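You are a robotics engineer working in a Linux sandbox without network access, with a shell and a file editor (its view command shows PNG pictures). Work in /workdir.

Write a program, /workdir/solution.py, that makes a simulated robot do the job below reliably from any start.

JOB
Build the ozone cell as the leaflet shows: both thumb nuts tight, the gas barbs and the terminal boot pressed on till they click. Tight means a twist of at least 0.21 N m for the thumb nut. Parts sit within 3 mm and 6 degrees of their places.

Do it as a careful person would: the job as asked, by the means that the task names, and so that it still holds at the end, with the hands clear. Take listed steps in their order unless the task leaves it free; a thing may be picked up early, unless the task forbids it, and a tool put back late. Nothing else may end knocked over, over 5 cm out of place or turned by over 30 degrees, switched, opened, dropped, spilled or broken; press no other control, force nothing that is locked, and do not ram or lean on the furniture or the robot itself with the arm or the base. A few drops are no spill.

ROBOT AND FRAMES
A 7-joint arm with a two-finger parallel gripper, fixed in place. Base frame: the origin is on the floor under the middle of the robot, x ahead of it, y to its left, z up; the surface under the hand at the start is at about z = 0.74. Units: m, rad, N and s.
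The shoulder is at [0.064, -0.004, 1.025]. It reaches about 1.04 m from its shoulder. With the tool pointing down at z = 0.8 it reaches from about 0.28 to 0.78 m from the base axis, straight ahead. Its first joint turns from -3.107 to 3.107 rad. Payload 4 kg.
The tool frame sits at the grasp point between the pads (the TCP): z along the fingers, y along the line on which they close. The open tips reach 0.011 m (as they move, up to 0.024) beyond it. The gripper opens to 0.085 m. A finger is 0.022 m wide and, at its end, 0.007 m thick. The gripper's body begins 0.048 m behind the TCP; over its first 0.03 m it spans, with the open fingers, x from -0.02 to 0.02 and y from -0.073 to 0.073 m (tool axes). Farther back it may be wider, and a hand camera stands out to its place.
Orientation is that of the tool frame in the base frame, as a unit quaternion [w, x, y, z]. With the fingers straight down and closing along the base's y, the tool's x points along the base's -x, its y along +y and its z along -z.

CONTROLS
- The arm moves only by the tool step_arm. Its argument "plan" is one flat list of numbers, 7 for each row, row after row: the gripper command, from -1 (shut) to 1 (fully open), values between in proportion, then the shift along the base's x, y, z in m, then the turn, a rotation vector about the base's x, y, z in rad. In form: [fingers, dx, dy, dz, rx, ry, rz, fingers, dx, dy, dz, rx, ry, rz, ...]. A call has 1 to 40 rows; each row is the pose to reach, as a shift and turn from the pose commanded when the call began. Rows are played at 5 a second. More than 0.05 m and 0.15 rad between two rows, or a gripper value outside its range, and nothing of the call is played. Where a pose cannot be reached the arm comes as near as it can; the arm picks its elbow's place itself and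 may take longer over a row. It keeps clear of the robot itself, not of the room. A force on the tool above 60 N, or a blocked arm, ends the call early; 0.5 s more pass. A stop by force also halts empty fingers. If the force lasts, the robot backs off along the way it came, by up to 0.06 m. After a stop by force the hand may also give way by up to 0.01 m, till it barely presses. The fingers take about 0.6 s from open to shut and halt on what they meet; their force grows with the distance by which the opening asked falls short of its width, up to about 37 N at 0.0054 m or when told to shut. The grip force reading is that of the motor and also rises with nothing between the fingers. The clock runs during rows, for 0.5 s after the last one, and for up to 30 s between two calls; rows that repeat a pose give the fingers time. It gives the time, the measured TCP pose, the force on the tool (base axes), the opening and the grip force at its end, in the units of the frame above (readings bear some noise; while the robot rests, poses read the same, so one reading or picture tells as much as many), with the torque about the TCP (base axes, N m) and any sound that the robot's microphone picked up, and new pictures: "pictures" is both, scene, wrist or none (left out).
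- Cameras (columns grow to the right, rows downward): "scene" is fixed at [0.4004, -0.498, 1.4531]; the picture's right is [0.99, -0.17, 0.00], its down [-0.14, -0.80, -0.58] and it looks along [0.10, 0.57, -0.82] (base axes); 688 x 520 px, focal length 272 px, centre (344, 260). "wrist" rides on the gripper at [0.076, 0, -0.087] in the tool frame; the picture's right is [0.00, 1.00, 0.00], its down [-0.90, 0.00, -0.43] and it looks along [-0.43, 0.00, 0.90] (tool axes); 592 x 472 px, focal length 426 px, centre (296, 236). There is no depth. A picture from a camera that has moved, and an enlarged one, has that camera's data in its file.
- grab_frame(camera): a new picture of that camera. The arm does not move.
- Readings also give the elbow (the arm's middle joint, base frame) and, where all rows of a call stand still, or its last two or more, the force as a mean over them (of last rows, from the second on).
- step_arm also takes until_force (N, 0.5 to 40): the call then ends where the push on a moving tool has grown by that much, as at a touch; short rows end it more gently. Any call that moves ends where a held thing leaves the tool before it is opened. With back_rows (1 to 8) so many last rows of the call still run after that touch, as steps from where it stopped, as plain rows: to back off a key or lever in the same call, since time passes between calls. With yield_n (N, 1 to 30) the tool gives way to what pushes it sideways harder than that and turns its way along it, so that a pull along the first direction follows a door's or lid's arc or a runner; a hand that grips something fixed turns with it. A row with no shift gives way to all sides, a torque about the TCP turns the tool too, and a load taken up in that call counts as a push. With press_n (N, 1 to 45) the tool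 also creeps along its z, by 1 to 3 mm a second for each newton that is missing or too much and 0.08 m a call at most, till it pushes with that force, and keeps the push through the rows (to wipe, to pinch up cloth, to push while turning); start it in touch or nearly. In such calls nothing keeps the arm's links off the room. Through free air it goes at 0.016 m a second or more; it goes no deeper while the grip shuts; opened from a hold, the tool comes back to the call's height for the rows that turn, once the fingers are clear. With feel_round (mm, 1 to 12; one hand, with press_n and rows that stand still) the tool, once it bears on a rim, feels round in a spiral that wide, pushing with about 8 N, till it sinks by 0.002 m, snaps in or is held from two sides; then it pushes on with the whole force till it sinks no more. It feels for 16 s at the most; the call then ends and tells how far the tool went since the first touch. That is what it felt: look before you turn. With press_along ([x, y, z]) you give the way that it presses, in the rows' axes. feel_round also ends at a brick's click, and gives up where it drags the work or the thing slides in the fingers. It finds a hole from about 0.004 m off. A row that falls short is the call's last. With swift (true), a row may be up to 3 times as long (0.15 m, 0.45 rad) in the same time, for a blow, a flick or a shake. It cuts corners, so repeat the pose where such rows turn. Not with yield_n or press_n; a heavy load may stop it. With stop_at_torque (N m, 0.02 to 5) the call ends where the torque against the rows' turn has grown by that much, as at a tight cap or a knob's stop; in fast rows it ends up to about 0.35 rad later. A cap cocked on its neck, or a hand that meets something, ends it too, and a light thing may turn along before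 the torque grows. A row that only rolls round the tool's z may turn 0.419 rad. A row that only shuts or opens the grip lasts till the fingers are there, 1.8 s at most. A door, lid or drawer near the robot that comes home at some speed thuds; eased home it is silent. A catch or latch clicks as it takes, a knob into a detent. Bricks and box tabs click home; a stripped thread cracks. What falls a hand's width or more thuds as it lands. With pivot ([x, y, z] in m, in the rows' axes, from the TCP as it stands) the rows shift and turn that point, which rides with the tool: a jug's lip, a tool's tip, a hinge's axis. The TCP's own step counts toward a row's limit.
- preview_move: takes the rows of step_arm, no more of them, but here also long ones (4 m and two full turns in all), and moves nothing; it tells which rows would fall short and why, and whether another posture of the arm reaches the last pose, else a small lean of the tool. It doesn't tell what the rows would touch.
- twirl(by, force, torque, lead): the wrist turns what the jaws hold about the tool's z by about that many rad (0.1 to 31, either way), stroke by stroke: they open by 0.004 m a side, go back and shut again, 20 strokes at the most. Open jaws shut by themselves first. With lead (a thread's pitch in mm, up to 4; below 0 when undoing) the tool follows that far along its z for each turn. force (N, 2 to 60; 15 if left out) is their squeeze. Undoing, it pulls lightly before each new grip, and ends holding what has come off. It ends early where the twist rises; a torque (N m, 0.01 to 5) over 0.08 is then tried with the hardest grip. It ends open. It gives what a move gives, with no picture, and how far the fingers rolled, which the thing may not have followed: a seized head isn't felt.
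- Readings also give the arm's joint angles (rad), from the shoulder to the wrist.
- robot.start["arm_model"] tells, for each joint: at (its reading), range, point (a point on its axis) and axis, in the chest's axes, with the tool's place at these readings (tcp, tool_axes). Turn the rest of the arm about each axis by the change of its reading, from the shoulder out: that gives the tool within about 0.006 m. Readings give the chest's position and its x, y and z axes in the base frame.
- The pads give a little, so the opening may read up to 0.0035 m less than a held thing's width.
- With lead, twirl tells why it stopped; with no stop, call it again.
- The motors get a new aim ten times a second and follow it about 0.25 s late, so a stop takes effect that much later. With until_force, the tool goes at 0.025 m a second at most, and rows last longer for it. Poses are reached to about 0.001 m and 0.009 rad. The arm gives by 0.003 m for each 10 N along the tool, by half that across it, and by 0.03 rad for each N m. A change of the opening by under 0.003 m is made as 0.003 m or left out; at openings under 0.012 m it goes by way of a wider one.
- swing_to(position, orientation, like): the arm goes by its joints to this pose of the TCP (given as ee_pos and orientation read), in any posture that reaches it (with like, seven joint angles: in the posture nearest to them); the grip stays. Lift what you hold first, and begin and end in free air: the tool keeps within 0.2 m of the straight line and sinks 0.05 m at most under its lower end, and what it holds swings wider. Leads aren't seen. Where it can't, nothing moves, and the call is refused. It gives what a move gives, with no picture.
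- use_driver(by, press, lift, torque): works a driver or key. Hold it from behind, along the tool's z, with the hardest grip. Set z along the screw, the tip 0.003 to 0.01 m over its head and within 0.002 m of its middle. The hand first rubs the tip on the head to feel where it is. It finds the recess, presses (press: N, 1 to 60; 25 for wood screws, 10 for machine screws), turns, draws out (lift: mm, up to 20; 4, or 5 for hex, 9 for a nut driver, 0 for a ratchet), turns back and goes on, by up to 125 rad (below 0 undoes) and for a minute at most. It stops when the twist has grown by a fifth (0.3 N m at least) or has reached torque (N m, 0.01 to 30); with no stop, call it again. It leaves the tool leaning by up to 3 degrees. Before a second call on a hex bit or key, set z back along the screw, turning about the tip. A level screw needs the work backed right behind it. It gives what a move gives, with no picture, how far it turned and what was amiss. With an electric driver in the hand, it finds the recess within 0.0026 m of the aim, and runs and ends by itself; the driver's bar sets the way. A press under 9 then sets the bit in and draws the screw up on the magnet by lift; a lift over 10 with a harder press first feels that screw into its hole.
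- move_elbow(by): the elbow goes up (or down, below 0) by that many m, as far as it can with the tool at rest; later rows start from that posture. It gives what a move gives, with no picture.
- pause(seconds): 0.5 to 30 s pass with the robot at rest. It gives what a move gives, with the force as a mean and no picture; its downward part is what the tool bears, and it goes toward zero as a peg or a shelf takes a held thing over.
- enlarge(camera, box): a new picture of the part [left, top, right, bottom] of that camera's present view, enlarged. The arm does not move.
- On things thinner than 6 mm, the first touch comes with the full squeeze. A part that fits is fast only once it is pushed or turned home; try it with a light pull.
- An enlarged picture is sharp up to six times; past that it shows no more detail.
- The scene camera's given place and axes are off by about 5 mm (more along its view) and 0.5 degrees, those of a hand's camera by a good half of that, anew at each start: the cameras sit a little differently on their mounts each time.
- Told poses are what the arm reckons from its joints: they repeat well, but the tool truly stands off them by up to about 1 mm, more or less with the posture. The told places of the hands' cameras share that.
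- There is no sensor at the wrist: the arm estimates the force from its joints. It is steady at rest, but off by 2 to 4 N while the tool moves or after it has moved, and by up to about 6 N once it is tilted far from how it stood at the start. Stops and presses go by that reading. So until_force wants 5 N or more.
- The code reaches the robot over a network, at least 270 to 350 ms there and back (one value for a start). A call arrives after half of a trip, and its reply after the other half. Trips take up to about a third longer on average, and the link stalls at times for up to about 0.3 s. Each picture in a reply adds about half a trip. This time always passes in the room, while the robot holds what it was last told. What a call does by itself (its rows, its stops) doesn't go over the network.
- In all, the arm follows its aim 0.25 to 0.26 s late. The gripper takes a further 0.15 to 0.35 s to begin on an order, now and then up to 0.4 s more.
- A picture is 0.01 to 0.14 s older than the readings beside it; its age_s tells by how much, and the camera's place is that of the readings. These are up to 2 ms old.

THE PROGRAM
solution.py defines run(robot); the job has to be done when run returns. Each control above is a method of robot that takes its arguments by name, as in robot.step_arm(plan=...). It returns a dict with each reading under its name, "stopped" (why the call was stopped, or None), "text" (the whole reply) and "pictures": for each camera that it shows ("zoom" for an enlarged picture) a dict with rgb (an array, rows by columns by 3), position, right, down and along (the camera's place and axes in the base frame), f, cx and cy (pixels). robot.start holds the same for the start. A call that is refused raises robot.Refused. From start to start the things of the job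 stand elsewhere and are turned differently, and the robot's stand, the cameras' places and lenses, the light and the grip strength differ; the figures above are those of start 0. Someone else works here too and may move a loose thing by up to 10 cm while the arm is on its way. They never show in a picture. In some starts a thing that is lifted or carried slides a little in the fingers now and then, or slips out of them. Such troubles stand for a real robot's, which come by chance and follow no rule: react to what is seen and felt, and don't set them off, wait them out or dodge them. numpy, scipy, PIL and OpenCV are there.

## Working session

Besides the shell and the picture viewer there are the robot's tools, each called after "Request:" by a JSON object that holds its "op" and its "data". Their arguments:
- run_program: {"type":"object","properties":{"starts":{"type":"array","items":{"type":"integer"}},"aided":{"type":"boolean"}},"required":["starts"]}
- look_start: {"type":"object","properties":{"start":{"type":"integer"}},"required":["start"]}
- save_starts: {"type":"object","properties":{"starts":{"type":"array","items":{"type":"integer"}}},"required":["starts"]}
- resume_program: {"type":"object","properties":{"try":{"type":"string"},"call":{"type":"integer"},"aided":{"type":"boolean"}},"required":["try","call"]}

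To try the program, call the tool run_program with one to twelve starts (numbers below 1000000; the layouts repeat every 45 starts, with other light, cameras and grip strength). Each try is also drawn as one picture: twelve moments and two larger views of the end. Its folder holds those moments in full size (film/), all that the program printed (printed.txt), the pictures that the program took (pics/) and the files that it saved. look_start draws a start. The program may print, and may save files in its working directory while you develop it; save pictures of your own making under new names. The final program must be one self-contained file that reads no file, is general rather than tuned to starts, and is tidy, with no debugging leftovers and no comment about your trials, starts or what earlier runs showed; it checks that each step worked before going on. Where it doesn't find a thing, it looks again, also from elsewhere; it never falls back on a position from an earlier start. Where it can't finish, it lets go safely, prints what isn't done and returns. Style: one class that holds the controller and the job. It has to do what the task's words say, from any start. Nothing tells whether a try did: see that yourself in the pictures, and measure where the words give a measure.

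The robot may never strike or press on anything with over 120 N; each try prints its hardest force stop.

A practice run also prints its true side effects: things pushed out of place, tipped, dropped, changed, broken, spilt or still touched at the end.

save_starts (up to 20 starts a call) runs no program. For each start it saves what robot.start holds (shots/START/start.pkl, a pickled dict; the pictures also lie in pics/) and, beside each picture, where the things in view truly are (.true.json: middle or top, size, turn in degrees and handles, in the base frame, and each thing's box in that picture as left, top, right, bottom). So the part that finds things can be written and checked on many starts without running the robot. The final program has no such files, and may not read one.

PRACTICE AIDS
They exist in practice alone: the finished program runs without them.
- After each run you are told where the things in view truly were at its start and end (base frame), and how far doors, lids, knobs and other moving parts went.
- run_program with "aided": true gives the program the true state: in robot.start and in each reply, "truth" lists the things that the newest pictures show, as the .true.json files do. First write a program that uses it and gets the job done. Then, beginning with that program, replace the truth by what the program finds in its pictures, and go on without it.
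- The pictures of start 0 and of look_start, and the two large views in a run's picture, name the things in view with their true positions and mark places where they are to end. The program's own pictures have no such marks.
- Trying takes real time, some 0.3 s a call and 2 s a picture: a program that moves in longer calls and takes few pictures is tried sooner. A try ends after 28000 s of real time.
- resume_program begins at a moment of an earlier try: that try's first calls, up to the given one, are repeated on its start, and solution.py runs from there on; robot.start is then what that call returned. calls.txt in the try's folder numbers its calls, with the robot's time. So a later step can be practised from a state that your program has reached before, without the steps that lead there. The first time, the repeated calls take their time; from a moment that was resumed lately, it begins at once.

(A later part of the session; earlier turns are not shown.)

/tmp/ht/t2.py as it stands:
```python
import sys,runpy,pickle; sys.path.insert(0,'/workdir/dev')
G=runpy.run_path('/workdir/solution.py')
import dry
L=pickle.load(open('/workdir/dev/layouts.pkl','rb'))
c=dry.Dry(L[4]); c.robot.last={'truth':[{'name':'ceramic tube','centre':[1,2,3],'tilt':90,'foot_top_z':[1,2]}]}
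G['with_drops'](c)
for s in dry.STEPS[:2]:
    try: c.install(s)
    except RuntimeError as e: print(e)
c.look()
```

```bash
cd /workdir; cat src/80_job.py src/85_set.py
```

```text
    # ------------------------------------------------------------------ taking a part

    def fetch(self, step):
        """Takes a part so that it can be set into the cell; returns the goal for it."""
        for attempt in range(16):
            if not self.known(step.kind):
                self.search(step.kind)
            things = sorted(self.known(step.kind), key=lambda one: 0.5 * one.range - one.score)
            for thing in things:
                plan = self.plan(thing, step)
                if plan.effort < np.inf:
                    break
            else:
                self.observe(self.look_down(*self.lookouts(things[attempt % len(things)].stand)[attempt % 3]))
                continue
            self.travel(lifted(plan.tool, HOVER), plan.width + PLAY)
            seen = self.confirm(thing)
            if seen is None and len(self.known(step.kind)) < len(things):
                self.search(step.kind, thing.stand)
            plan = seen and self.plan(seen, step)
            if seen and plan.effort < np.inf and self.take(seen, plan.tool, plan.width):
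                if plan.rest is None:
                    return plan.goal
                self.park(plan.rest, step)
        raise RuntimeError(f'the {step.kind} could not be taken')

    def confirm(self, thing):
        """Looks whether a thing is still about where it was, and at its neighbours; returns it as it is seen now."""
        self.forget(thing)
        view = self.look()
        found = self.observe(view)
        seen = [one for one in found if one.kind == thing.kind and gap(one.stand, thing.stand) < 0.025]
        thing = seen[0] if seen else self.make_out(view, thing)
        if thing is None:
            return None
        self.forget(*(one for one in self.things if self.overlap(one, thing)))
        for other in self.things:
            if other.range > 0.4 and self.distance(SHAPES[other.kind], other.pose, thing.stand[None, :3, 3])[0] < 0.06:
                fitted = self.settle(view, other)
                if fitted.score - other.score > 0.6:
                    other.pose, other.stand = fitted.pose, fitted.stand
        self.things.append(thing)
        return thing

    def take(self, thing, tool, width):
        """Comes down on a thing, grips it and lifts it; returns whether it came along."""
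        if np.linalg.norm(turn_between(self.aim, tool)) > 0.2 or abs(self.grip - width - PLAY) > 0.002:
            self.travel(lifted(tool, HOVER), width + PLAY)
        top = carry(thing.pose, SHAPES[thing.kind].corners)[:, 2].max(initial=TABLE + 0.025)
        above = lifted(tool, top + 0.005 - fingertip(tool, self.grip)[0][2])
        if not (self.move(lifted(tool, 0.07), above, stride=0.025) or self.move(tool, until_force=8)):
            if self.move(tool, grip=width - 0.004 if thing.kind == 'seal' else 0) or self.width > width + 0.002:
                self.move(tool, tool)
            self.held = self.hold(thing, self.tool, width)
            if self.holds():
                self.move(lifted(tool, 0.02), lifted(tool, HOVER), stride=0.025)
            if self.holds():
                self.forget(thing)
                return True
            self.let_go(width)
        self.move(lifted(tool, HOVER))
        return False

    def let_go(self, width):
        self.held = None
        self.move(self.aim, grip=max(width + PLAY, self.width + 0.006))

    def park(self, rest, step=None):
        """Puts the held part down on the mat, if possible so that it can then be taken for a step."""
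        held, points = self.held, self.obstacles()
        options, choices = self.parkings(held, rest, points), []
        while len(choices) < 20 and not any(effort < 6 for effort, _ in choices):
            _, parked = self.easiest(options, held.width, points)
            if parked is None:
                break
            options = [option for option in options if option[-1] is not parked]
            choices.append((self.plan(parked, step, may_park=False).effort if step else 0, parked))
        if not choices:
            raise RuntimeError(f'there is no room to put the {held.kind} down')
        parked = min(choices, key=first)[1]
        tool = parked.pose @ np.linalg.inv(held.pose)
        self.travel(lifted(tool, HOVER))
        if not self.holds():
            return self.recover()
        self.move(lifted(tool, 0.012), stride=0.025) or self.move(tool, until_force=6)
        self.things.append(parked)
        self.let_go(held.width)
        self.move(lifted(tool, HOVER))

    def recover(self):
        """Looks for the part that has slipped out of the fingers."""
        held = self.held
        self.let_go(held.width)
        self.search(held.kind, self.tool)

    # ------------------------------------------------------------------ setting a part into the cell

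    def seat(self, step):
        """The pose at which a step's part belongs, going by the part that guides it."""
        if step.guide == 'base':
            return self.cell @ step.place
        guide = next(one for one in self.built if one.kind == step.guide)
        mouth = np.array([*step.place[:2, 3], step.bite - TABLE])
        astray = carry(guide.place @ np.linalg.inv(guide.meant), mouth) - mouth
        return self.cell @ pose((*astray[:2], 0)) @ step.place

    def see_held(self, view):
        """Corrects the held part's pose in the hand; returns whether the view leaves no doubt about it."""
        model, axes = SHAPES[self.held.kind], self.tool[:3, :3]
        squashed = self.tool @ np.diag([1, min(1.0, self.width / 0.034) if self.held.kind == 'seal' else 1, 1, 1])
        expected = squashed @ self.held.pose
        where, support = self.fit([view], model, expected, (0.0003, 0.0004, 0.0002, 0.003, 0.004, 0.004), axes, reach=5)
        slid, better = self.seek(view, model, expected, (0.003, 0.0004, 0.003, 0.01, 0.12, 0.01), axes)
        where = np.linalg.inv(squashed) @ (slid if better > support + 0.15 else where)
        if max(support, better) > 0.35:
            self.held.pose = pose(where[:3, 3], turn_between(np.eye(4), where))
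        return max(support, better) > 0.35

    def see_base(self, view, screens):
        """Corrects the pose of the base, going by it and the parts fixed to it; returns whether it is about there."""
        model = joined([one for one in self.built if one.kind in FIXED])
        screens = screens + [(SHAPES[one.kind], self.cell @ one.place) for one in self.built if one.kind not in FIXED]
        spread = np.array([0.0006, 0.0006, 0.0004, 0.001, 0.001, 0.003])
        fits = [self.fit([view], model, self.cell, spread, screens=screens, reach=3)]
        if fits[0][1] < 0.7:
            fits.append(self.seek(view, model, self.cell, spread * (3.5, 3.5, 1.2, 1.5, 1.5, 2.5), screens=screens))
        where, support = fits[-1] if fits[-1][1] > fits[0][1] + 0.05 else fits[0]
        if support > 0.45:
            self.cell = where
        return support > 0.45

    def see_guide(self, view, step):
        """Corrects the place of the part that guides a step's part."""
        for guide in self.built[1:]:
            if guide.kind == step.guide:
                others = [(SHAPES[one.kind], self.cell @ one.place) for one in self.built if one is not guide]
                where, _ = self.fit([view], SHAPES[guide.kind], self.cell @ guide.place,
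                                    (0.0005, 0.0005, 0.0002, 0.004, 0.004, 0.003), screens=others + self.load(), reach=3)
                guide.place = np.linalg.inv(self.cell) @ where

    def aligned(self, step):
        """The held part's goal, turned as little as may be from how it hangs now."""
        seat = self.seat(step)
        turn = seat[:3, :3].T @ (self.tool @ self.held.pose)[:3, :3]
        angle = np.arctan2(turn[1, 0] - turn[0, 1], turn[0, 0] + turn[1, 1])
        return seat @ spin(np.round(angle / np.pi) * np.pi if step.kind in ('head', 'fan') else angle)

    def foot(self):
        return (self.tool @ self.held.pose)[2, 3]

    def insert(self, step, goal):
        """Carries the held part to the cell and enters it; returns its goal, or None once the hand is empty again."""
        for attempt in range(5):
            hover = self.hover_over(goal @ np.linalg.inv(self.held.pose), step)
            self.travel(hover)
            if not self.holds():
                break
            view = self.look()
            if not self.see_held(view):
                break
            if not self.see_base(view, self.load()):
                self.find_cell()
            elif np.linalg.norm(turn_between(self.tool @ self.held.pose, self.aligned(step))) < 0.1:
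                self.see_guide(view, step)
                goal = self.enter(step, self.aligned(step), NUDGES[:13 if attempt else 7])
                if goal is not None:
                    return goal
                self.move(lifted(self.aim, hover[2, 3] - self.aim[2, 3]))
            effort, goal = self.placing(self.held, step, self.obstacles())
            if effort == np.inf:
                break
        self.park(self.held.rest, step) if self.holds() else self.recover()
        return None

    def enter(self, step, goal, nudges):
        """Brings the held part down until it has entered its seat or has slipped out over it.

        Returns the goal that let it in, or None."""
        tool, tight = goal @ np.linalg.inv(self.held.pose), step.kind == 'seal'
        to_bite = step.bite - goal[2, 3]
        self.move(lifted(tool, self.aim[2, 3] - tool[2, 3]), lifted(tool, step.clear + 0.006 - goal[2, 3]), stride=0.02)
        if tight and self.holds() and not self.move(lifted(tool, to_bite + 0.003), until_force=5):
            self.move(self.aim, grip=0)
        for along, across in nudges:
            nudge = pose(along * np.cross(tool[:3, 1], (0, 0, 1)) + across * tool[:3, 1])
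            tried = nudge @ tool
            if along or across:
                self.move(lifted(tried, self.tool[2, 3] + 0.003 - tool[2, 3]))
            if self.holds():
                self.move(lifted(tried, to_bite - (0.02 if tight else 0.008)), until_force=18 if tight else 5)
            if not self.holds() or self.foot() < step.bite - (0.002 if tight else 0.004):
                self.cell = nudge @ self.cell
                return nudge @ goal
        return None

    def push(self, tool, force):
        """Pushes down to a little beyond a pose, till something clicks or bears a force; then eases off."""
        clicks = self.clicks
        self.move(tool, until_force=float(np.clip(force - self.reply['ft_force'][2], 5, 30)))
        for _ in range(40):
            if self.clicks > clicks or self.reply['ft_force'][2] > force - 2 or self.tool[2, 3] < tool[2, 3] - 0.004:
                break
            self.move(lifted(self.aim, -0.004))
        self.move(lifted(self.aim, self.tool[2, 3] - self.aim[2, 3]))

    def bring_home(self, step, tool):
        """Takes a part that has entered its seat as far as the grip is good for, and lets go of it."""
        if self.holds() and step.kind in (*RINGS, 'nut'):
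            self.move(self.release_pose(tool, step), until_force=PARTS[step.kind].push)
        elif self.holds() and step.kind != 'seal':
            self.push(tool, PARTS[step.kind].push)
        self.let_go(PARTS[step.kind].width)

    def rise(self, step, place, tool):
        """Backs off and looks how far above its place in the cell a part sits; None where it isn't to be seen there."""
        hover = self.hover_over(tool, step)
        self.move(lifted(self.aim, hover[2, 3] - self.aim[2, 3]), grip=PARTS[step.kind].width + PLAY)
        for spot in (hover, pose((hover - tool)[:3, 3] * (1, 1, 0) + (0, 0, 0.04)) @ hover):
            self.travel(spot)
            view = self.look()
            self.see_base(view, [(SHAPES[step.kind], self.cell @ place)])
            goal, screens = self.cell @ place, self.assembly()
            fits = [self.fit([view], SHAPES[step.kind], lifted(goal, height), (0.0008, 0.0008, 0.002, 0.01, 0.01, 0.004),
                             screens=screens, reach=3) for height in np.arange(0, step.clear - step.height, 0.004)]
            where, support = max(fits, key=second)
            if support > 0.4:
                return where[2, 3] - goal[2, 3]
        return None

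    def tamp(self, step, tool, start, end, force):
        """Presses a part down with the fingertips on its top, between two heights above a pose.

        Returns the height at which it bears the force, or None where nothing stops the fingers."""
        opening, hover = PARTS[step.kind].tamp, self.hover_over(tool, step)
        self.travel(hover, opening + PLAY)
        self.move(lifted(tool, hover[2, 3] - tool[2, 3]))
        if self.move(lifted(tool, max(start, end) + 0.008), until_force=8):
            self.move(lifted(self.aim, 0.004))
        self.move(self.aim, grip=opening)
        self.push(lifted(tool, end), force)
        height = self.tool[2, 3] - tool[2, 3]
        self.move(lifted(self.aim, 0.004))
        self.move(self.aim, grip=opening + PLAY)
        self.move(lifted(self.aim, hover[2, 3] - self.aim[2, 3]))
        return height if height > end - 0.003 else None

    def tighten(self, goal):
        """Screws a nut that sits on its stud down till the twist is as wanted; returns False where the nut is gone."""
        width = PARTS['nut'].width
        place = (*goal[:2, 3], NUT_GRIP_HEIGHT + tip_reach(width))
        self.travel(lifted(hand_pose(place, polar(place)[1], 0), 0.04), width + PLAY)
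        for _ in range(8):
            grip = hand_pose(place, np.arctan2(*self.tool[1::-1, 0]), 0)
            self.move(lifted(grip, max(0.0, self.aim[2, 3] - grip[2, 3])), grip=width + PLAY)
            if self.move(grip, until_force=8):
                break
            self.note(self.robot.twirl(by=31.0, lead=THREAD_PITCH, torque=NUT_TORQUE))
            self.aim, stop = self.tool, self.reply['stopped'] or ''
            if 'torque' in stop or 'nothing' in stop:
                self.move(self.aim, grip=width + PLAY)
                self.move(lifted(self.aim, 0.04))
                return 'torque' in stop
        self.move(lifted(self.aim, 0.04), grip=width + PLAY)
        raise RuntimeError('the nut does not get tight')

    def secure(self, step, goal):
        """Brings a part that has entered its seat home and checks it, by sight or else by touch.

        Returns the part's place in the cell, or None where it isn't there."""
        handling, clicks = PARTS[step.kind], self.clicks
        tool, place = goal @ np.linalg.inv(self.held.pose), np.linalg.inv(self.cell) @ goal
        self.bring_home(step, tool)
        if step.kind == 'nut' and (self.rise(step, place, tool) is None or not self.tighten(self.cell @ place)):
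            return None
        pressed = self.clicks > clicks if step.kind in CLICKING else step.kind != 'seal'
        for attempt in range(4):
            rise = self.rise(step, place, tool)
            if pressed and rise is not None and rise < handling.leeway:
                return place
            start = step.clear - step.height if rise is None else rise
            tool, end = self.tamping(step, self.cell @ place, start)
            height = self.tamp(step, tool, start, end, min(handling.push + 6 * attempt, 54))
            if height is None and rise is None:
                return None
            # Where the hand has no room to take the first seal all the way down, the tube does that.
            if height is not None and height < 0.0028 or end and step is STEPS[0]:
                return place
            pressed = True
        raise RuntimeError(f'the {step.kind} does not go home')

    def install(self, step):
        """Sets a step's part into the cell, and fetches it again whenever it is lost on the way."""
        for _ in range(8):
            goal = self.insert(step, self.fetch(step))
            if goal is None:
                continue
            place = self.secure(step, goal)
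            if place is not None:
                self.built.append(SimpleNamespace(kind=step.kind, place=place, meant=place))
                return
            self.find_cell()
            self.search(step.kind)
        raise RuntimeError(f'the {step.kind} does not go into its place')

    # ------------------------------------------------------------------ the job

    def withdraw(self):
        """Leaves the hand empty, open and clear of the work."""
        if self.held and self.holds():
            self.move(lifted(self.aim, max(0.0, TABLE + 0.175 - self.foot())))
            self.park(self.held.rest)
        self.held = None
        self.look_down(0.45, polar(self.tool[:3, 3])[1], 1.3)

    def work(self):
        try:
            self.survey()
            for step in STEPS:
                self.install(step)
            print('The cell is built: both nuts are tight, and the boot, the barbs and the fan are home.')
        except (RuntimeError, self.robot.Refused) as trouble:
            left = ', '.join(step.kind for step in STEPS[max(0, len(self.built) - 1):])
            print(f'The cell is not finished, as {trouble}. Not done: {left}.')
        try:
            self.withdraw()
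        except (RuntimeError, self.robot.Refused) as trouble:
            print(f'The hand could not withdraw, as {trouble}.')


def run(robot):
    OzoneCell(robot).work()
```

```bash
cd /workdir; cat dev/h0.py dev/t1.py dev/t2.py; cat dev/off.py; cat dev/dry.py; cat dev/drops.py dev/t_rest.py; cat build.sh; ls; ls tries 2>/dev/null | tail -30; nproc
```

```text
# ---- dev harness
import pickle, time, os
np.set_printoptions(precision=2, suppress=True, linewidth=170)
LOG=open('log.txt','w')
import builtins
def log(*a): builtins.print(*a,file=LOG,flush=True)
def six(T): return np.r_[T[:3,3]*1000,np.degrees(Rotation.from_matrix(T[:3,:3]).as_rotvec())]
def brief(x):
    if isinstance(x,np.ndarray) and x.shape==(4,4): return 'T'+str((x[:3,3]*1000).round(1))
    if isinstance(x,SimpleNamespace):
        if hasattr(x,'effort'): return f'plan({x.effort:.2f}'+(f' rest={x.rest} lean={np.degrees(np.arccos(-x.tool[2,2].clip(-1,1))):.0f})' if hasattr(x,'tool') else ')')
        if hasattr(x,'stand'): return f'{x.kind}/{x.rest[0]}{(x.stand[:2,3]*1000).round(0)}s{x.score:.2f}'
        if hasattr(x,'kind'): return x.kind
        return 'model' if hasattr(x,'cones') else 'view'
    if isinstance(x,list) and x and isinstance(x[0],tuple): return f'[{len(x)}]'
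    if isinstance(x,(list,tuple)): return '('+' '.join(brief(i) for i in x)+')'
    if isinstance(x,(float,np.floating)): return f'{x:.3g}'
    return str(x)
class Spy:
    def __init__(s,r): s.r=r; s.start=r.start; s.Refused=r.Refused; s.n=0; s.quiet=False; s.states={}; s.last={}
    def __getattr__(s,name):
        def f(**k):
            s.n+=1
            try: r=getattr(s.r,name)(**k)
            except s.Refused as e: log(f'   #{s.n} {name} REFUSED',e,np.round(k.get('like',0),2)); raise
            if r.get('truth'): s.last=r
            if name in('grab_frame','enlarge'): log(f'   #{s.n} {name}'); return r
            if s.quiet: return r
            extra={a:b for a,b in r.items() if not a.startswith('stop') and a not in('truth','text','pictures','stopped','clock','ee_pos','orientation','ft_force','moment','gripper_width','grip_force','joint angles','elbow','chest position','chest axes','arm_model',"joints allow a turn about the tool's z of",'mean force')}
            log(f'   #{s.n} {name}',f"{len(k['plan'])//7}r" if 'plan' in k else '',{a:b for a,b in k.items() if a not in('plan','position','orientation','like')} or '','t',r.get('clock'),(np.array(r['ee_pos'])*1000),'F',np.round(r.get('mean force',r['ft_force'])),'w',r['gripper_width'],r['grip_force'],(r['stopped'] or '').replace('the force on the tool changed by as much as was asked; the commanded pose now lies on','FORCE;'+' '*99)[:110].strip(),extra or '',(np.array(r['joint angles']),np.round(k['like'],2)) if 'like' in k and abs(np.array(r['joint angles'])-k['like']).max()>0.2 else '')
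            return r
        return f
def trace(name,show_args=True):
    g=getattr(OzoneCell,name)
    def f(self,*a,**k):
        t=time.process_time(); r=g(self,*a,**k); log(name,brief(a) if show_args else '','->',brief(r),f'{time.process_time()-t:.1f}s'); return r
    setattr(OzoneCell,name,f)
for n in ('plan','confirm','take','park','search','see_held','see_base','enter','insert','push','rise','tighten','install','find_cell','tamp','tamping','scan','secure','recover'): trace(n)
trace('observe',False)
_fit=OzoneCell.fit
def fit(self,views,model,where,*a,**k):
    T,s=_fit(self,views,model,where,*a,**k)
    import sys
    who=sys._getframe(1).f_code.co_name
    if who in ('see_held','see_base','see_guide','calibrate'):
        log('      fit',[n for n in SHAPES if SHAPES[n] is model],'d',np.r_[(carry(T,model.middle)-carry(where,model.middle))*1000,np.degrees(turn_between(where,T))],round(s,2))
    return T,s
OzoneCell.fit=fit
STATE=('fallen','snags','drift','on_hand','mount','aim','grip','things','built','cell','held','clutter','bare','clicks')
def save(c,tag):
    pickle.dump({k:getattr(c,k) for k in STATE},open(f'state_{tag}.pkl','wb')); log('== saved',tag,'at call',c.robot.n)
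def restore(robot,path):
    c=OzoneCell.__new__(OzoneCell); c.robot=Spy(robot); c.fallen=set(); c.snags=np.zeros((0,3)); c.__dict__.update(pickle.load(open(path,'rb')))
    c.note(robot.start if 'ee_pos' in robot.start else robot.pause(seconds=0.5)); return c

_seek=OzoneCell.seek
def seek(self,view,model,where,*a,**k):
    T,s=_seek(self,view,model,where,*a,**k); log('      seek',[n for n in SHAPES if SHAPES[n] is model],'d',np.r_[self.tool[:3,:3].T@(carry(T,model.middle)-carry(where,model.middle))*1000,np.degrees(self.tool[:3,:3].T@turn_between(where,T))],round(s,2)); return T,s
OzoneCell.seek=seek
_look=OzoneCell.look
def look(self):
    v=_look(self); self.robot.states[self.robot.n]={k:pickle.dumps(getattr(self,k)) for k in STATE+('tool','width') if k not in ('clutter','bare')}; return v
OzoneCell.look=look
_install=OzoneCell.install
def install(self,step):
    k=[i for i,s in enumerate(STEPS) if s is step][0]; log('==== step',k,step.kind); save(self,f'step{k}'); return _install(self,step)
OzoneCell.install=install
def print(*a): log('PRINT',*a); builtins.print(*a)
def guarded(c,f):
    import traceback
    try: f()
    except Exception as e: log(traceback.format_exc()); print('FAILED',repr(e))
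    pickle.dump(c.robot.states,open('looks.pkl','wb'))

def run(robot):
    c=OzoneCell(Spy(robot)); guarded(c,c.work)
# ---- dev: lets parts fall on the way, to practise the recovery
DROP={'tube':1.0,'fan':1.0,'nut':0.7,'head':0.6,'boot':0.6,'barb':0.6,'seal':0.4,'disc':0.3,'spacer':0.3}
NAMES={'tube':'ceramic tube','fan':'cell fan','nut':'thumb nut','head':'cell head','boot':'terminal boot','barb':'gas barb','seal':'tube seal','disc':'cooling disc','spacer':'cell spacer'}
def with_drops(c,chance=DROP):
    rng=np.random.default_rng(int(abs(c.tool[0,3])*1e6)); done=set(); ins=c.insert
    def insert(step,goal):
        if id(step) not in done and rng.random()<chance[step.kind]:
            hover=c.hover_over(goal@np.linalg.inv(c.held.pose),step); pts=c.obstacles(); f=rng.uniform(0.25,1.0); a=c.aim
            d=(hover[:3,3]-a[:3,3])*f
            if step.kind in CLICKING: d[2]=0.078*f
            for up in np.arange(0,0.2,0.02):
                s=lifted(a,up); e=pose(d)@s; tilt=pose(turn=(0,rng.uniform(-.2,.2),0))
                rows=c.rows(s,e,0.04); rows[-1]=rows[-1]@tilt@pose(turn=-0.4*turn_between(np.eye(4),tilt))
                if min(c.passage(r,pts)[:2].min() for r in rows)>0.012: break
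            if up: c.move(s)
            rows+=[rows[-1]]; plan=[]; g=2*c.grip/OPEN-1; wide=2*(c.held.width+0.008)/OPEN-1
            for k,r in enumerate(rows): plan+=[wide if k>=len(rows)-4 else g,*(r[:3,3]-c.aim[:3,3]),*turn_between(c.aim,r)]
            c.note(c.robot.step_arm(plan=[float(x) for x in plan])); c.aim=c.tool
            c.move(c.aim,c.aim)
            log('DROP',step.kind,'f',round(f,2),'at',brief(c.tool@c.held.pose),'cell',brief(c.cell)); done.add(id(step)); c.watch=step.kind
            c.recover(); return None
        done.add(id(step))
        return ins(step,goal)
    c.insert=insert; lk=c.look; c.watch=None; seen=set()
    def look():
        v=lk()
        for t in c.robot.last.get('truth',[]) if c.watch else ():
            key=(t['name'],*np.round(t['centre'],2),t['tilt']//10)
            if t['name']==NAMES[c.watch] and key not in seen: seen.add(key); log('TRUTH',t['name'],t['centre'],'tilt',t['tilt'],t['foot_top_z'])
        return v
    c.look=look

def run(robot):
    c=OzoneCell(Spy(robot)); with_drops(c); guarded(c,c.work)
"offline helpers"
import sys,glob,pickle,json,numpy as np,cv2
from PIL import Image
sys.path[:0]=['/workdir','/workdir/dev']
np.set_printoptions(precision=2,suppress=True,linewidth=170)
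from mont import mont
import cell as C
from cell import *
C.OzoneCell.fallen=set(); C.OzoneCell.snags=np.zeros((0,3))
def blank():
    c=C.OzoneCell.__new__(C.OzoneCell); c.mount=np.eye(4); c.things=[]; c.fitted=[]; c.cell=None; c.mat=None; c.heights=None; c.held=None
    return c
def T_of(p):
    T=pose(p['tcp']); T[:3,:3]=p['R']; return T
def data():
    for f in sorted(glob.glob('/workdir/runs/008_start*/data.pkl'),key=lambda f:int(f.split('start')[1].split('/')[0])): yield int(f.split('start')[1].split('/')[0]),pickle.load(open(f,'rb'))
def true_cell(D):
    b=[t for t in D['truth'] if t['name']=='cell base'][0]
    return pose((*b['centre'][:2],TABLE),(0,0,np.radians(b['yaw'])))@pose((0,-0.015,0))
def overlay(c,v,items,scale=2,crop=True,screens=(),pad=12):
    im=cv2.resize(v.rgb,None,fx=scale,fy=scale,interpolation=cv2.INTER_CUBIC); allp=[]
    for m,T in items:
        m=SHAPES[m] if isinstance(m,str) else m
        P,t=c.outline(v,m,T,[*screens,*v.screens])
        if not len(P): continue
        px,n=c.normals(v,T,P,t); miss,ok=c.match(v,px,n,1.5); allp.append(px)
        for p,k in zip(px,ok&(abs(miss)<0.8)): cv2.circle(im,tuple(np.round(((p+.5)*scale-.5)*8).astype(int)),6,(0,255,0) if k else (255,0,255),-1,shift=3)
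    if crop and allp:
        a=np.vstack(allp); l,t=np.maximum(a.min(0)-pad,0)*scale; r,b=(a.max(0)+pad)*scale; im=im[int(t):int(b),int(l):int(r)]
    return im
def loadpic(path):
    p=json.load(open(path+'.json')); p['rgb']=np.array(Image.open(path+'.png').convert('RGB')); return p
def state(run,tag):
    c=C.OzoneCell.__new__(C.OzoneCell); c.__dict__.update(pickle.load(open(glob.glob(f'/workdir/runs/{run}*/state_{tag}.pkl')[0],'rb'))); return c
def view_of(c,run,n,width=0.05):
    p=loadpic(glob.glob(f'/workdir/runs/{run}*/pics/{n:03d}_*.png')[0][:-4]); c.tool=c.told_pose(p)@np.linalg.inv(c.on_hand if hasattr(c,'on_hand') else c.lens.told); c.width=width
    return c.prepare(p,c.tool,width)
def show(*ims):
    h=max(i.shape[0] for i in ims); Image.fromarray(np.hstack([np.pad(i,((0,h-i.shape[0]),(0,4),(0,0))) for i in ims])).save('/tmp/a.png')
def six(T): return np.r_[T[:3,3]*1000,np.degrees(Rotation.from_matrix(T[:3,:3]).as_rotvec())]
import see,re
def at_look(run,call):
    "controller state and view at a look of a run"
    d=see.folder(run); S=pickle.load(open(d+'/looks.pkl','rb'))[call]
    c=C.OzoneCell.__new__(C.OzoneCell); c.__dict__.update({k:pickle.loads(v) for k,v in S.items()})
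    return c,c.prepare(loadpic(see.picmap(run)[call][:-4]),c.tool,c.width)
def looks(run,what):
    "calls of the pictures that were followed by a log line starting with what"
    out=[]; call=None; kind=None
    for l in open(see.folder(run)+'/log.txt'):
        if m:=re.search(r'#(\d+) grab_frame',l): call=int(m[1])
        if l.startswith('==== step'): kind=l.split()[-1]
        if l.startswith(what): out.append((kind,call))
    return out
"dry.py seeds... : kinematic dry run. seed<100: stored layout; else a re-scattered one"
import sys,time,copy; sys.path.insert(0,'/workdir/dev')
from off import *
class Refused(Exception): pass
class Fake:
    Refused=Refused
    def __init__(s): s.q=np.array([0.8,0.28,0,1.45,0,1.4,2.27]); s.T=OzoneCell.tool_at(s.q); s.notes=[]; s.n=0
    def reply(s,**k): return dict(orientation=np.roll(Rotation.from_matrix(s.T[:3,:3]).as_quat(),1),ee_pos=s.T[:3,3].copy(),gripper_width=s.c.held.width if s.c.held else s.c.grip or s.c.want,grip_force=9,ft_force=[0,0,99],**{'joint angles':s.q.copy()},**{'stopped':None,**k})
    def check(s,T,what):
        c=s.c
        if not c.travelling: return
        p=c.passage(T,s.pts)
        if min(p[:2])<0.004 or p[2]<-0.002: s.notes.append(f'{what}{np.round(p*1000)}')
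    def step_arm(s,plan,**k):
        T0=s.T; s.pts=s.c.obstacles(); s.n+=1
        for r in np.reshape(plan,(-1,7)):
            s.T=pose(T0[:3,3]+r[1:4],r[4:])@pose(-T0[:3,3])@T0; q=s.c.joints_for(s.T,s.q)
            if np.abs(OzoneCell.tool_at(q)-s.T).max()>0.002 or np.any(np.abs(q)>JOINT_LIMITS+.03) or np.abs(q-s.q).max()>1.2: s.notes.append(f'row{np.round(s.q,1)}->{np.round(q,1)}')
            s.q=q; s.check(s.T,'move')
        return s.reply()
    def swing_to(s,position,orientation,like):
        s.pts=s.c.obstacles(); s.n+=1
        for q in np.linspace(s.q,like,30): s.check(OzoneCell.tool_at(q),'swing')
        s.q=np.array(like); s.T=pose(position,Rotation.from_quat(np.roll(orientation,-1)).as_rotvec()); return s.reply()
    def twirl(s,**k): return s.reply(stopped='torque')
class Dry(OzoneCell):
    def __init__(c,L):
        c.__dict__.update(copy.deepcopy(L)); c.robot=Fake(); c.robot.c=c; c.drift=c.mount=np.eye(4); c.held=None; c.grip=OPEN; c.clicks=0; c.want=0; c.travelling=False
        c.note(c.robot.reply()); c.aim=c.tool; c.log=[]
    def look(c): return SimpleNamespace(screens=[])
    def confirm(c,t): return t
    def see_held(c,v): return True
    def see_base(c,v,s): return True
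    def see_guide(c,v,s): pass
    def observe(c,v): return []
    def search(c,kind,near=None): raise RuntimeError('cannot get '+kind+str([t.stand[:2,3] for t in c.known(kind)]))
    def rise(c,step,goal,tool):
        c.fit=lambda views,model,where,*a,**k: (where,1-where[2,3]/10); OzoneCell.rise(c,step,goal,tool); c.first=getattr(c,"first",0)+1
        return step.bite-0.02-step.height if step.kind=="seal" and c.first%2 else 0
    def secure(c,*a): c.first=0; return OzoneCell.secure(c,*a)
    def tamp(c,step,tool,rise,short,force): c.log.append(f"T{np.degrees(np.arccos(-tool[2,2].clip(-1,1))):.0f}"+(f"+{short*1000:.0f}" if short else "")); OzoneCell.tamp(c,step,tool,rise,short,force); return None if short else 0
    def holds(c): return True
    def travel(c,*a,**k):
        c.travelling=True; OzoneCell.travel(c,*a,**k); c.travelling=False
    def plan(c,thing,step,may_park=True):
        r=OzoneCell.plan(c,thing,step,may_park)
        if may_park: c.last=r
        return r
    def take(c,thing,tool,width):
        plan=c.last; c.want=width; c.log.append(f"{plan.rest[0].upper() if plan.rest else ''}{np.degrees(np.arccos(-plan.tool[2,2].clip(-1,1))):.0f}"+(f'e{plan.effort:.0f}' if plan.effort>8 else '')); return OzoneCell.take(c,thing,tool,width)
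def scatter(L,seed):
    rng=np.random.default_rng(seed); c=Dry(L[list(L)[seed%len(L)]]); old=[t for t in c.things if t.score>1.2]; c.things=[]
    c.cell=pose(c.cell[:3,3])@spin(rng.uniform(0,7))
    for t in sorted(old,key=lambda t:-SHAPES[t.kind].radius):
        rest='lying' if seed>=1000 and t.kind in('tube','fan') else 'upright' if seed>=1000 and t.kind=='boot' else t.rest
        for _ in range(2000):
            p=t.stand[:3,3]+np.r_[rng.normal(size=2)*0.09,0]; n=c.thing(t.kind,rest,pose(p,(0,0,rng.uniform(0,7)))); P=carry(n.pose,SHAPES[t.kind].corners)
            if 0.3<polar(p)[0]<0.86 and p[0]>0.3 and c.clutter[cells(np.vstack([P,P+(.03,0,0)]))].max()==0 and c.distance(SHAPES[t.kind],n.pose,c.obstacles()).min()>(0.008 if t.kind=='barb' else 0.012): break
        n.score=1.8; c.things.append(n)
    return {k:getattr(c,k) for k in L[list(L)[0]]}
if __name__=='__main__':
  L=pickle.load(open('/workdir/dev/layouts.pkl','rb'))
  for seed in map(int,sys.argv[1:]):
    c=Dry(L[seed] if seed<100 else scatter(L,seed)); t=time.time(); out=[]
    for k,s in enumerate(STEPS):
        c.log=[]; c.robot.notes=[]
        try: c.install(s)
        except RuntimeError as e:
            c.log.append(f'FAIL({e})'); c.held=None; c.forget(*c.known(s.kind)[:1]); c.built.append(SimpleNamespace(kind=s.kind,place=s.place,meant=s.place))
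        out.append(s.kind[:2]+'/'.join(c.log[:4]+c.log[4:][-1:])+(f' !{len(c.robot.notes)}{c.robot.notes[0]}' if c.robot.notes else ''))
    print(seed,f'{time.time()-t:.0f}s',c.robot.n,' '.join(out),flush=True)
"drops.py run : what became of each injected drop"
import sys,glob,re,numpy as np
for d in sorted(glob.glob(f'/workdir/runs/{sys.argv[1]}*')):
    print('#####',d.split('/')[-1]); cur=None
    for l in open(d+'/log.txt'):
        if l.startswith('==== step'):
            if cur: print(cur)
            cur=None; k=l.split()[2]
        elif l.startswith('DROP'):
            m=re.match(r'DROP (\w+) f (\S+) at T\[(.*?)\] cell T\[(.*?)\]',l); at=np.array(m[3].split(),float); cur=f'{k} {m[1]} f{m[2]} h{at[2]-740:.0f}:'
        elif cur is None: continue
        elif l.startswith('TRUTH'):
            m=re.match(r'TRUTH .*? \[(.*?)\] tilt (\d+)',l); p=np.array(m[1].split(','),float)*1000; dd=np.linalg.norm(p[:2]-at[:2])
            if (dd<130 or int(m[2])) and p[2]<880 and cur.count('[')<2: cur+=f' [d{dd:.0f} z{p[2]-740:.0f} t{m[2]}]'
        elif l.startswith('scan'): cur+='s' if '-> ()' in l else 'S!'
        elif l.startswith('take'): cur+=' take'+('-' if 'False' in l else '')
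        elif l.startswith('park'): cur+=' park'
        elif l.startswith('confirm') and '-> None' in l: cur+=' U'
        elif l.startswith('plan') and 'inf' in l and not cur.endswith('inf'): cur+=' inf'
        elif l.startswith('enter') and '-> None' in l: cur+=' NOENTER'
        elif l.startswith('PRINT'): cur+=' '+l[6:60].strip()
    if cur: print(cur)
"detections of one kind with the tumbled rests on, at the looks of a step"
import sys,time; sys.path.insert(0,'/workdir/dev')
from off import *
def calls(run,step):
    t=open(see.folder(run)+'/log.txt').read(); t=t.split(f'==== step {step} ')[1].split('==== step')[0]
    return [int(m) for m in re.findall(r'#(\d+) grab_frame\n(?:(?:      |TRUTH).*\n)*observe',t)]
for run,step,kind,n in [a.split(':') for a in sys.argv[1:]]:
    for call in calls(run,step)[:int(n)]:
        c,v=at_look(run,call); c.fallen={kind}; fits=[]; st=c.settle
        c.settle=lambda v,g: fits.append(st(v,g)) or fits[-1]
        t=time.time(); found=c.spot(v,c.assembly()+c.load()); t=time.time()-t
        out=[]
        for f in found:
            riv={}
            for g in fits:
                if gap(g.stand,f.stand)<0.015 and (g.kind,g.rest)!=(f.kind,f.rest): riv[g.kind[:2]+g.rest[0]]=max(riv.get(g.kind[:2]+g.rest[0],0),round(g.score,2))
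            if f.kind==kind or any(k[:2]==kind[:2] for k in riv): out.append(f'{f.kind}/{f.rest[0]}{(f.stand[:2,3]*1000).round()} {f.score:.2f} r{f.range:.2f} '+' '.join(f'{k}{x}' for k,x in riv.items()))
        print(run[2:],call,f'{t:.1f}s',' | '.join(out))
#!/bin/bash
cd /workdir; cat src/*.py > cell.py; cp cell.py solution.py
if [ -n "$1" ]; then cat "$@" >> solution.py; fi
python3 -m py_compile solution.py
__pycache__
build.sh
cell.py
dev
pics
runs
shots
solution.py
src
start0
2
```

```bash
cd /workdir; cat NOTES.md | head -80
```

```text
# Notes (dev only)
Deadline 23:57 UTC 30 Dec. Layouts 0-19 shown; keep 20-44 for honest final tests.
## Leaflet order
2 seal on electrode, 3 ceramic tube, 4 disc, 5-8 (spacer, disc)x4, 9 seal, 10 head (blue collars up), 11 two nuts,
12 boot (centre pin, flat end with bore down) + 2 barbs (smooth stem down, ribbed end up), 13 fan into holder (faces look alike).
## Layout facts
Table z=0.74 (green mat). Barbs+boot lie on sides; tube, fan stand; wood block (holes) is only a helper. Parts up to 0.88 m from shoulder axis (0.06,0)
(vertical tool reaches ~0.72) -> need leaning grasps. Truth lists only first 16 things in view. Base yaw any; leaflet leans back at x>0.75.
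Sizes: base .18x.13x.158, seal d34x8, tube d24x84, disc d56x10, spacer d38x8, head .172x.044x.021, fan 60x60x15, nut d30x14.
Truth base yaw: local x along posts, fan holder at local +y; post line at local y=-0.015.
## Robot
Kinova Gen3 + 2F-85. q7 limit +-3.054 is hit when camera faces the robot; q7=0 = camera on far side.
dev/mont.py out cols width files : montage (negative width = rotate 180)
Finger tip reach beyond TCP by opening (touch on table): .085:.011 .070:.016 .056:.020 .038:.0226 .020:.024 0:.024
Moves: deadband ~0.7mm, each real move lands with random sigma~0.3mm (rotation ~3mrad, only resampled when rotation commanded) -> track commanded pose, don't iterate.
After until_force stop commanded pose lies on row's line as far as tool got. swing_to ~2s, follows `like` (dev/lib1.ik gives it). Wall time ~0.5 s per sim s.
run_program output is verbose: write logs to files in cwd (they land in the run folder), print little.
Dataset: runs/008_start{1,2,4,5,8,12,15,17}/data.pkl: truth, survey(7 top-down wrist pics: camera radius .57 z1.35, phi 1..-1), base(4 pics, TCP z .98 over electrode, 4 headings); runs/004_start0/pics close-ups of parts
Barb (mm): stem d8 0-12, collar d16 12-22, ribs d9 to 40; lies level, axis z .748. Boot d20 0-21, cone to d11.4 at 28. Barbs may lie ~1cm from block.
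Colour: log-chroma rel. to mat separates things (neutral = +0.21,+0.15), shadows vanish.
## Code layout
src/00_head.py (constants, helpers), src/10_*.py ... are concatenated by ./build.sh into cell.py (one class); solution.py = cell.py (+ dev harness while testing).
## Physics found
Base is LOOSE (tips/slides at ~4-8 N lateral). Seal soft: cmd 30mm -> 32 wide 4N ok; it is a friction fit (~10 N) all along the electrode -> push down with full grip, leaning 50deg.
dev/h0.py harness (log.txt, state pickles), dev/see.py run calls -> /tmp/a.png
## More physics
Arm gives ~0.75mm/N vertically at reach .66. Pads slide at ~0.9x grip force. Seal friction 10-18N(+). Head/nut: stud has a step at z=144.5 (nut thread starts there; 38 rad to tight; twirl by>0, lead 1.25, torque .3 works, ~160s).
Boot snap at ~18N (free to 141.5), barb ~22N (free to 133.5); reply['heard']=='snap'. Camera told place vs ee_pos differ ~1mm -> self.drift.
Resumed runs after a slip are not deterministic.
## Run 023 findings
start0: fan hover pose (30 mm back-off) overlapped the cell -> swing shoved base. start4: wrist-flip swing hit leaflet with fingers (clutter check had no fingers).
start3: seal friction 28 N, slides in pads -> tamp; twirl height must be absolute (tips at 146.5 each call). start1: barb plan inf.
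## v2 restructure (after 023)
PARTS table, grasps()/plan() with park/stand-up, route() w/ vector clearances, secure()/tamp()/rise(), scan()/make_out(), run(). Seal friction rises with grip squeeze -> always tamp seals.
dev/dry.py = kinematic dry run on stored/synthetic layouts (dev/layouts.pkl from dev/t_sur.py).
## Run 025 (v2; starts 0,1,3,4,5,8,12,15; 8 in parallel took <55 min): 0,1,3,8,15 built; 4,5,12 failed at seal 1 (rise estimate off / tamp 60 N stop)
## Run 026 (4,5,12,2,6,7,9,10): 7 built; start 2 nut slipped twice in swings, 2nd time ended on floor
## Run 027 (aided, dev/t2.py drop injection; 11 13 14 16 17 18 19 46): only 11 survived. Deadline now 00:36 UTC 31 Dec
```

```bash
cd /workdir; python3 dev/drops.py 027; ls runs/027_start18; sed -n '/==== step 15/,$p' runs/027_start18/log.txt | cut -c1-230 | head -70
```

```text
##### 027_start11
0 seal f0.54 h142: [d58 z4 t180] take [d78 z131 t179]
1 tube f0.5 h139: [d43 z42 t0]sS! take
3 spacer f0.61 h147: [d48 z4 t180] [d101 z4 t0] take
4 disc f0.62 h148: [d64 z5 t0] take
5 spacer f0.96 h215: [d94 z4 t0] take [d30 z61 t0]
7 spacer f0.46 h196: [d112 z4 t0] take [d70 z79 t180]
9 spacer f0.97 h196: [d39 z25 t0]S! take [d33 z96 t0]
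12 head f0.43 h173: [d51 z10 t0] take [d93 z132 t0]
15 boot f0.67 h162: take
17 barb f0.71 h166: take park take
18 fan f0.49 h90: [d126 z7 t0] take take park take [d259 z111 t90] The cell is built: both nuts are tight, and the boot,
##### 027_start13
1 tube f0.54 h143: [d46 z42 t0] take
3 spacer f0.32 h126: [d0 z4 t0] take take
8 disc f0.45 h136: [d56 z5 t0] take
13 nut f0.42 h132: [d131 z7 t180] take
14 nut f0.43 h134: [d94 z107 t180] take- [d39 z7 t180] take- take- U take The cell is not finished, as the nut does not get tigh
##### 027_start14
1 tube f0.5 h139: [d61 z42 t0] take [d89 z71 t0]
10 disc f0.47 h177: [d107 z34 t0] [d9 z16 t155]ssssS! take
11 seal f0.72 h196: [d50 z17 t90] [d51 z25 t0]sssssssssssssssssS! UsssssssssssssssssS! Usssssssssssssssssssssssssssss The cell is not finished, as no seal is to be seen. No
##### 027_start16
0 seal f0.98 h216: [d73 z120 t31]ssssss take [d26 z126 t0]
1 tube f0.83 h164: [d105 z12 t90] take- inf take- inf take- inf take- inf take- inf take- inf take- inf take- inf take- take- take- take- inf take- inf take- take- take- The cell is not finished, as the tube could not be tak
##### 027_start17
0 seal f0.7 h155: [d46 z4 t0] take [d78 z129 t0]
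1 tube f0.4 h131: [d97 z12 t90] take park [d173 z12 t90] take The cell is not finished, as there is no room to put t The hand could not withdraw, as there is no room to pu
##### 027_start18
0 seal f0.79 h162: [d61 z4 t0] take [d72 z128 t0]
1 tube f0.66 h152: [d87 z27 t113]S! take [d127 z71 t180]
3 spacer f0.65 h151: [d90 z4 t180] take [d71 z43 t180]
5 spacer f0.79 h182: [d109 z4 t180] take [d67 z61 t0]
6 disc f0.9 h170: [d68 z34 t0] [d68 z52 t0]S! take- U take
8 disc f0.49 h138: [d94 z5 t180] take [d191 z87 t180]
11 seal f0.77 h160: [d22 z4 t0] take
12 head f0.67 h152: [d49 z16 t16]sssssssssss take- take
14 nut f0.43 h174:S! take- take
##### 027_start19
1 tube f0.31 h124: [d16 z12 t90] inf [d15 z12 t90] inf take- take park take park take park take park take park take park take park take park The cell is not finished, as the tube does not go into
##### 027_start46
0 seal f0.25 h120: [d16 z4 t180] [d68 z4 t0] take
1 tube f0.59 h147: [d39 z42 t0]s take [d64 z71 t0]
2 disc f0.88 h168: [d44 z17 t26]sS! take [d40 z34 t0]
4 disc f0.6 h147: [d40 z5 t0]ssssss take
14 nut f0.57 h147:s take- take- take- take- take- take- take- take- take- take- take- take- take- take- take- take- The cell is not finished, as the nut could not be take
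calls.txt
film
film.png
log.txt
looks.pkl
pics
printed.txt
solution.py
state_step0.pkl
state_step1.pkl
state_step10.pkl
state_step11.pkl
state_step12.pkl
state_step13.pkl
state_step14.pkl
state_step15.pkl
state_step2.pkl
state_step3.pkl
state_step4.pkl
state_step5.pkl
state_step6.pkl
state_step7.pkl
state_step8.pkl
state_step9.pkl
==== step 15 boot
== saved step15 at call 570
   #571 step_arm 1r  t 1457.3 [629.9 -29.  956.4] F [-1.  0. -4.] w 0.0847 0.1   
   #572 swing_to   t 1459.5 [ 625.9  -87.4 1088.9] F [-0.  0. -5.] w 0.0847 0.1   
   #573 grab_frame
observe  -> (block/u[ 639. -320.]s1.57) 0.2s
      seek ['boot'] d [-0.77 -0.57 -0.36 -1.09 -0.    2.31] 0.34
      seek ['boot'] d [ 0.6   1.21 -0.35  1.73 -0.48 -3.44] 0.39
      seek ['boot'] d [ 0.86  4.19  0.48 -0.    0.   -0.  ] 0.35
      seek ['boot'] d [ 1.43  0.58  0.88  8.88 -2.18  4.37] 0.53
      seek ['boot'] d [-0.4  -1.25 -0.15 -1.85 -0.    3.92] 0.42
      seek ['boot'] d [ 0.2   4.48  1.23  0.3  -5.88  2.69] 0.49
      seek ['boot'] d [0. 0. 0. 0. 0. 0.] 0.0
      seek ['boot'] d [0. 0. 0. 0. 0. 0.] 0.0
      seek ['boot'] d [ 0.38 -2.1   0.19  0.63  0.   -1.33] 0.3
      seek ['boot'] d [ -0.86   6.    -0.36 -14.4    6.05  -8.37] 0.42
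      seek ['boot'] d [ 0.6  -0.24  0.28  0.86  0.   -1.83] 0.41
      seek ['boot'] d [-0.34  2.5   2.68 -2.1   2.67 -7.73] 0.45
      seek ['boot'] d [ 0.06 -1.65  0.04  0.59  0.   -1.24] 0.31
      seek ['boot'] d [  0.54   4.96  -2.75 -16.2    8.65  -7.2 ] 0.44
      seek ['boot'] d [0. 0. 0. 0. 0. 0.] 0.0
      seek ['boot'] d [0. 0. 0. 0. 0. 0.] 0.0
scan (view boot) -> () 1.4s
   #574 swing_to   t 1464.0 [ 552.2   22.9 1087.6] F [-0.  0. -4.] w 0.0847 0.1   
   #575 grab_frame
observe  -> () 0.1s
      seek ['boot'] d [  0.37   3.79   0.11   7.29   0.04 -15.33] 0.47
      seek ['boot'] d [ 2.57  2.07 -0.47 33.76  6.9  14.9 ] 0.4
      seek ['boot'] d [ 1.93  1.49  0.83 -1.99 -0.01  4.18] 0.47
      seek ['boot'] d [  3.63   3.96  -3.1  -17.76  16.84  -8.92] 0.52
      seek ['boot'] d [-2.9   1.38 -1.45 -4.77 -0.03 10.04] 0.38
      seek ['boot'] d [ 2.59  5.56 -4.56 32.22  7.24  4.49] 0.44
      seek ['boot'] d [ 1.55  2.05  0.82 -2.31 -0.01  4.85] 0.48
      seek ['boot'] d [  2.11  -0.03  -3.79  30.79 -18.68  15.23] 0.44
      seek ['boot'] d [ 0.    3.35  0.05  3.65  0.02 -7.67] 0.49
      seek ['boot'] d [ 0.62  3.62 -4.92 18.58  0.14  4.81] 0.44
      seek ['boot'] d [-3.29  0.27 -1.64 -1.5  -0.01  3.16] 0.54
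      seek ['boot'] d [  1.16   4.25  -8.17 -32.79 -21.04  -0.95] 0.47
      seek ['boot'] d [ 1.52  2.07  0.82  4.22  0.02 -8.88] 0.48
      seek ['boot'] d [ 1.83  0.52 -2.95 40.   -9.55  5.03] 0.44
      seek ['boot'] d [0. 0. 0. 0. 0. 0.] 0.0
      seek ['boot'] d [0. 0. 0. 0. 0. 0.] 0.0
scan (view boot) -> () 1.4s
   #576 swing_to   t 1468.5 [ 653.3 -220.  1087.9] F [-2.  3. -3.] w 0.0847 0.0   
   #577 grab_frame
observe  -> (block/u[ 645. -321.]s1.70) 0.1s
      seek ['boot'] d [-1.82  0.93 -0.86 -0.64 -0.    1.36] 0.4
      seek ['boot'] d [ -1.48   1.25   1.15  -5.91 -21.02  -1.33] 0.32
      seek ['boot'] d [ 0.29  1.06  0.02  1.46  0.   -3.12] 0.41
      seek ['boot'] d [-1.46  1.04  1.9   1.38 -3.65 -2.21] 0.4
      seek ['boot'] d [0. 0. 0. 0. 0. 0.] 0.0
      seek ['boot'] d [0. 0. 0. 0. 0. 0.] 0.0
      seek ['boot'] d [ 0.08  0.88  0.04  1.37  0.   -2.91] 0.39
      seek ['boot'] d [-0.88 -0.11 -0.51  1.2  -3.62 -4.63] 0.43
      seek ['boot'] d [-1.08  1.41 -0.51 -1.03 -0.    2.2 ] 0.35
      seek ['boot'] d [  0.42   0.88  -3.93 -21.01 -16.08  -8.62] 0.3
      seek ['boot'] d [-1.46  1.6  -0.59  1.17  0.   -2.5 ] 0.38
      seek ['boot'] d [ 0.1   0.81  0.02 -5.03 -5.41 -1.82] 0.41
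      seek ['boot'] d [-2.56  0.62 -1.23 -0.05 -0.    0.11] 0.43
      seek ['boot'] d [-0.44 -0.72 -0.16  0.83 -6.21 -3.12] 0.4
      seek ['boot'] d [-0.55  2.22 -0.26 -0.06 -0.    0.13] 0.39
      seek ['boot'] d [  1.67   0.66  -5.95 -21.33 -15.49  -5.85] 0.32
scan (view boot) -> () 1.5s
   #578 swing_to   t 1475.6 [ 326.3  466.5 1238.2] F [-1. -2. -4.] w 0.0847 0.2   
   #579 grab_frame
observe  -> () 0.0s
scan (view boot) -> () 0.0s
   #580 swing_to   t 1479.1 [ 470.6  347.6 1238.5] F [ 1. -2. -2.] w 0.0847 0.0   
   #581 grab_frame
observe  -> () 0.1s
```

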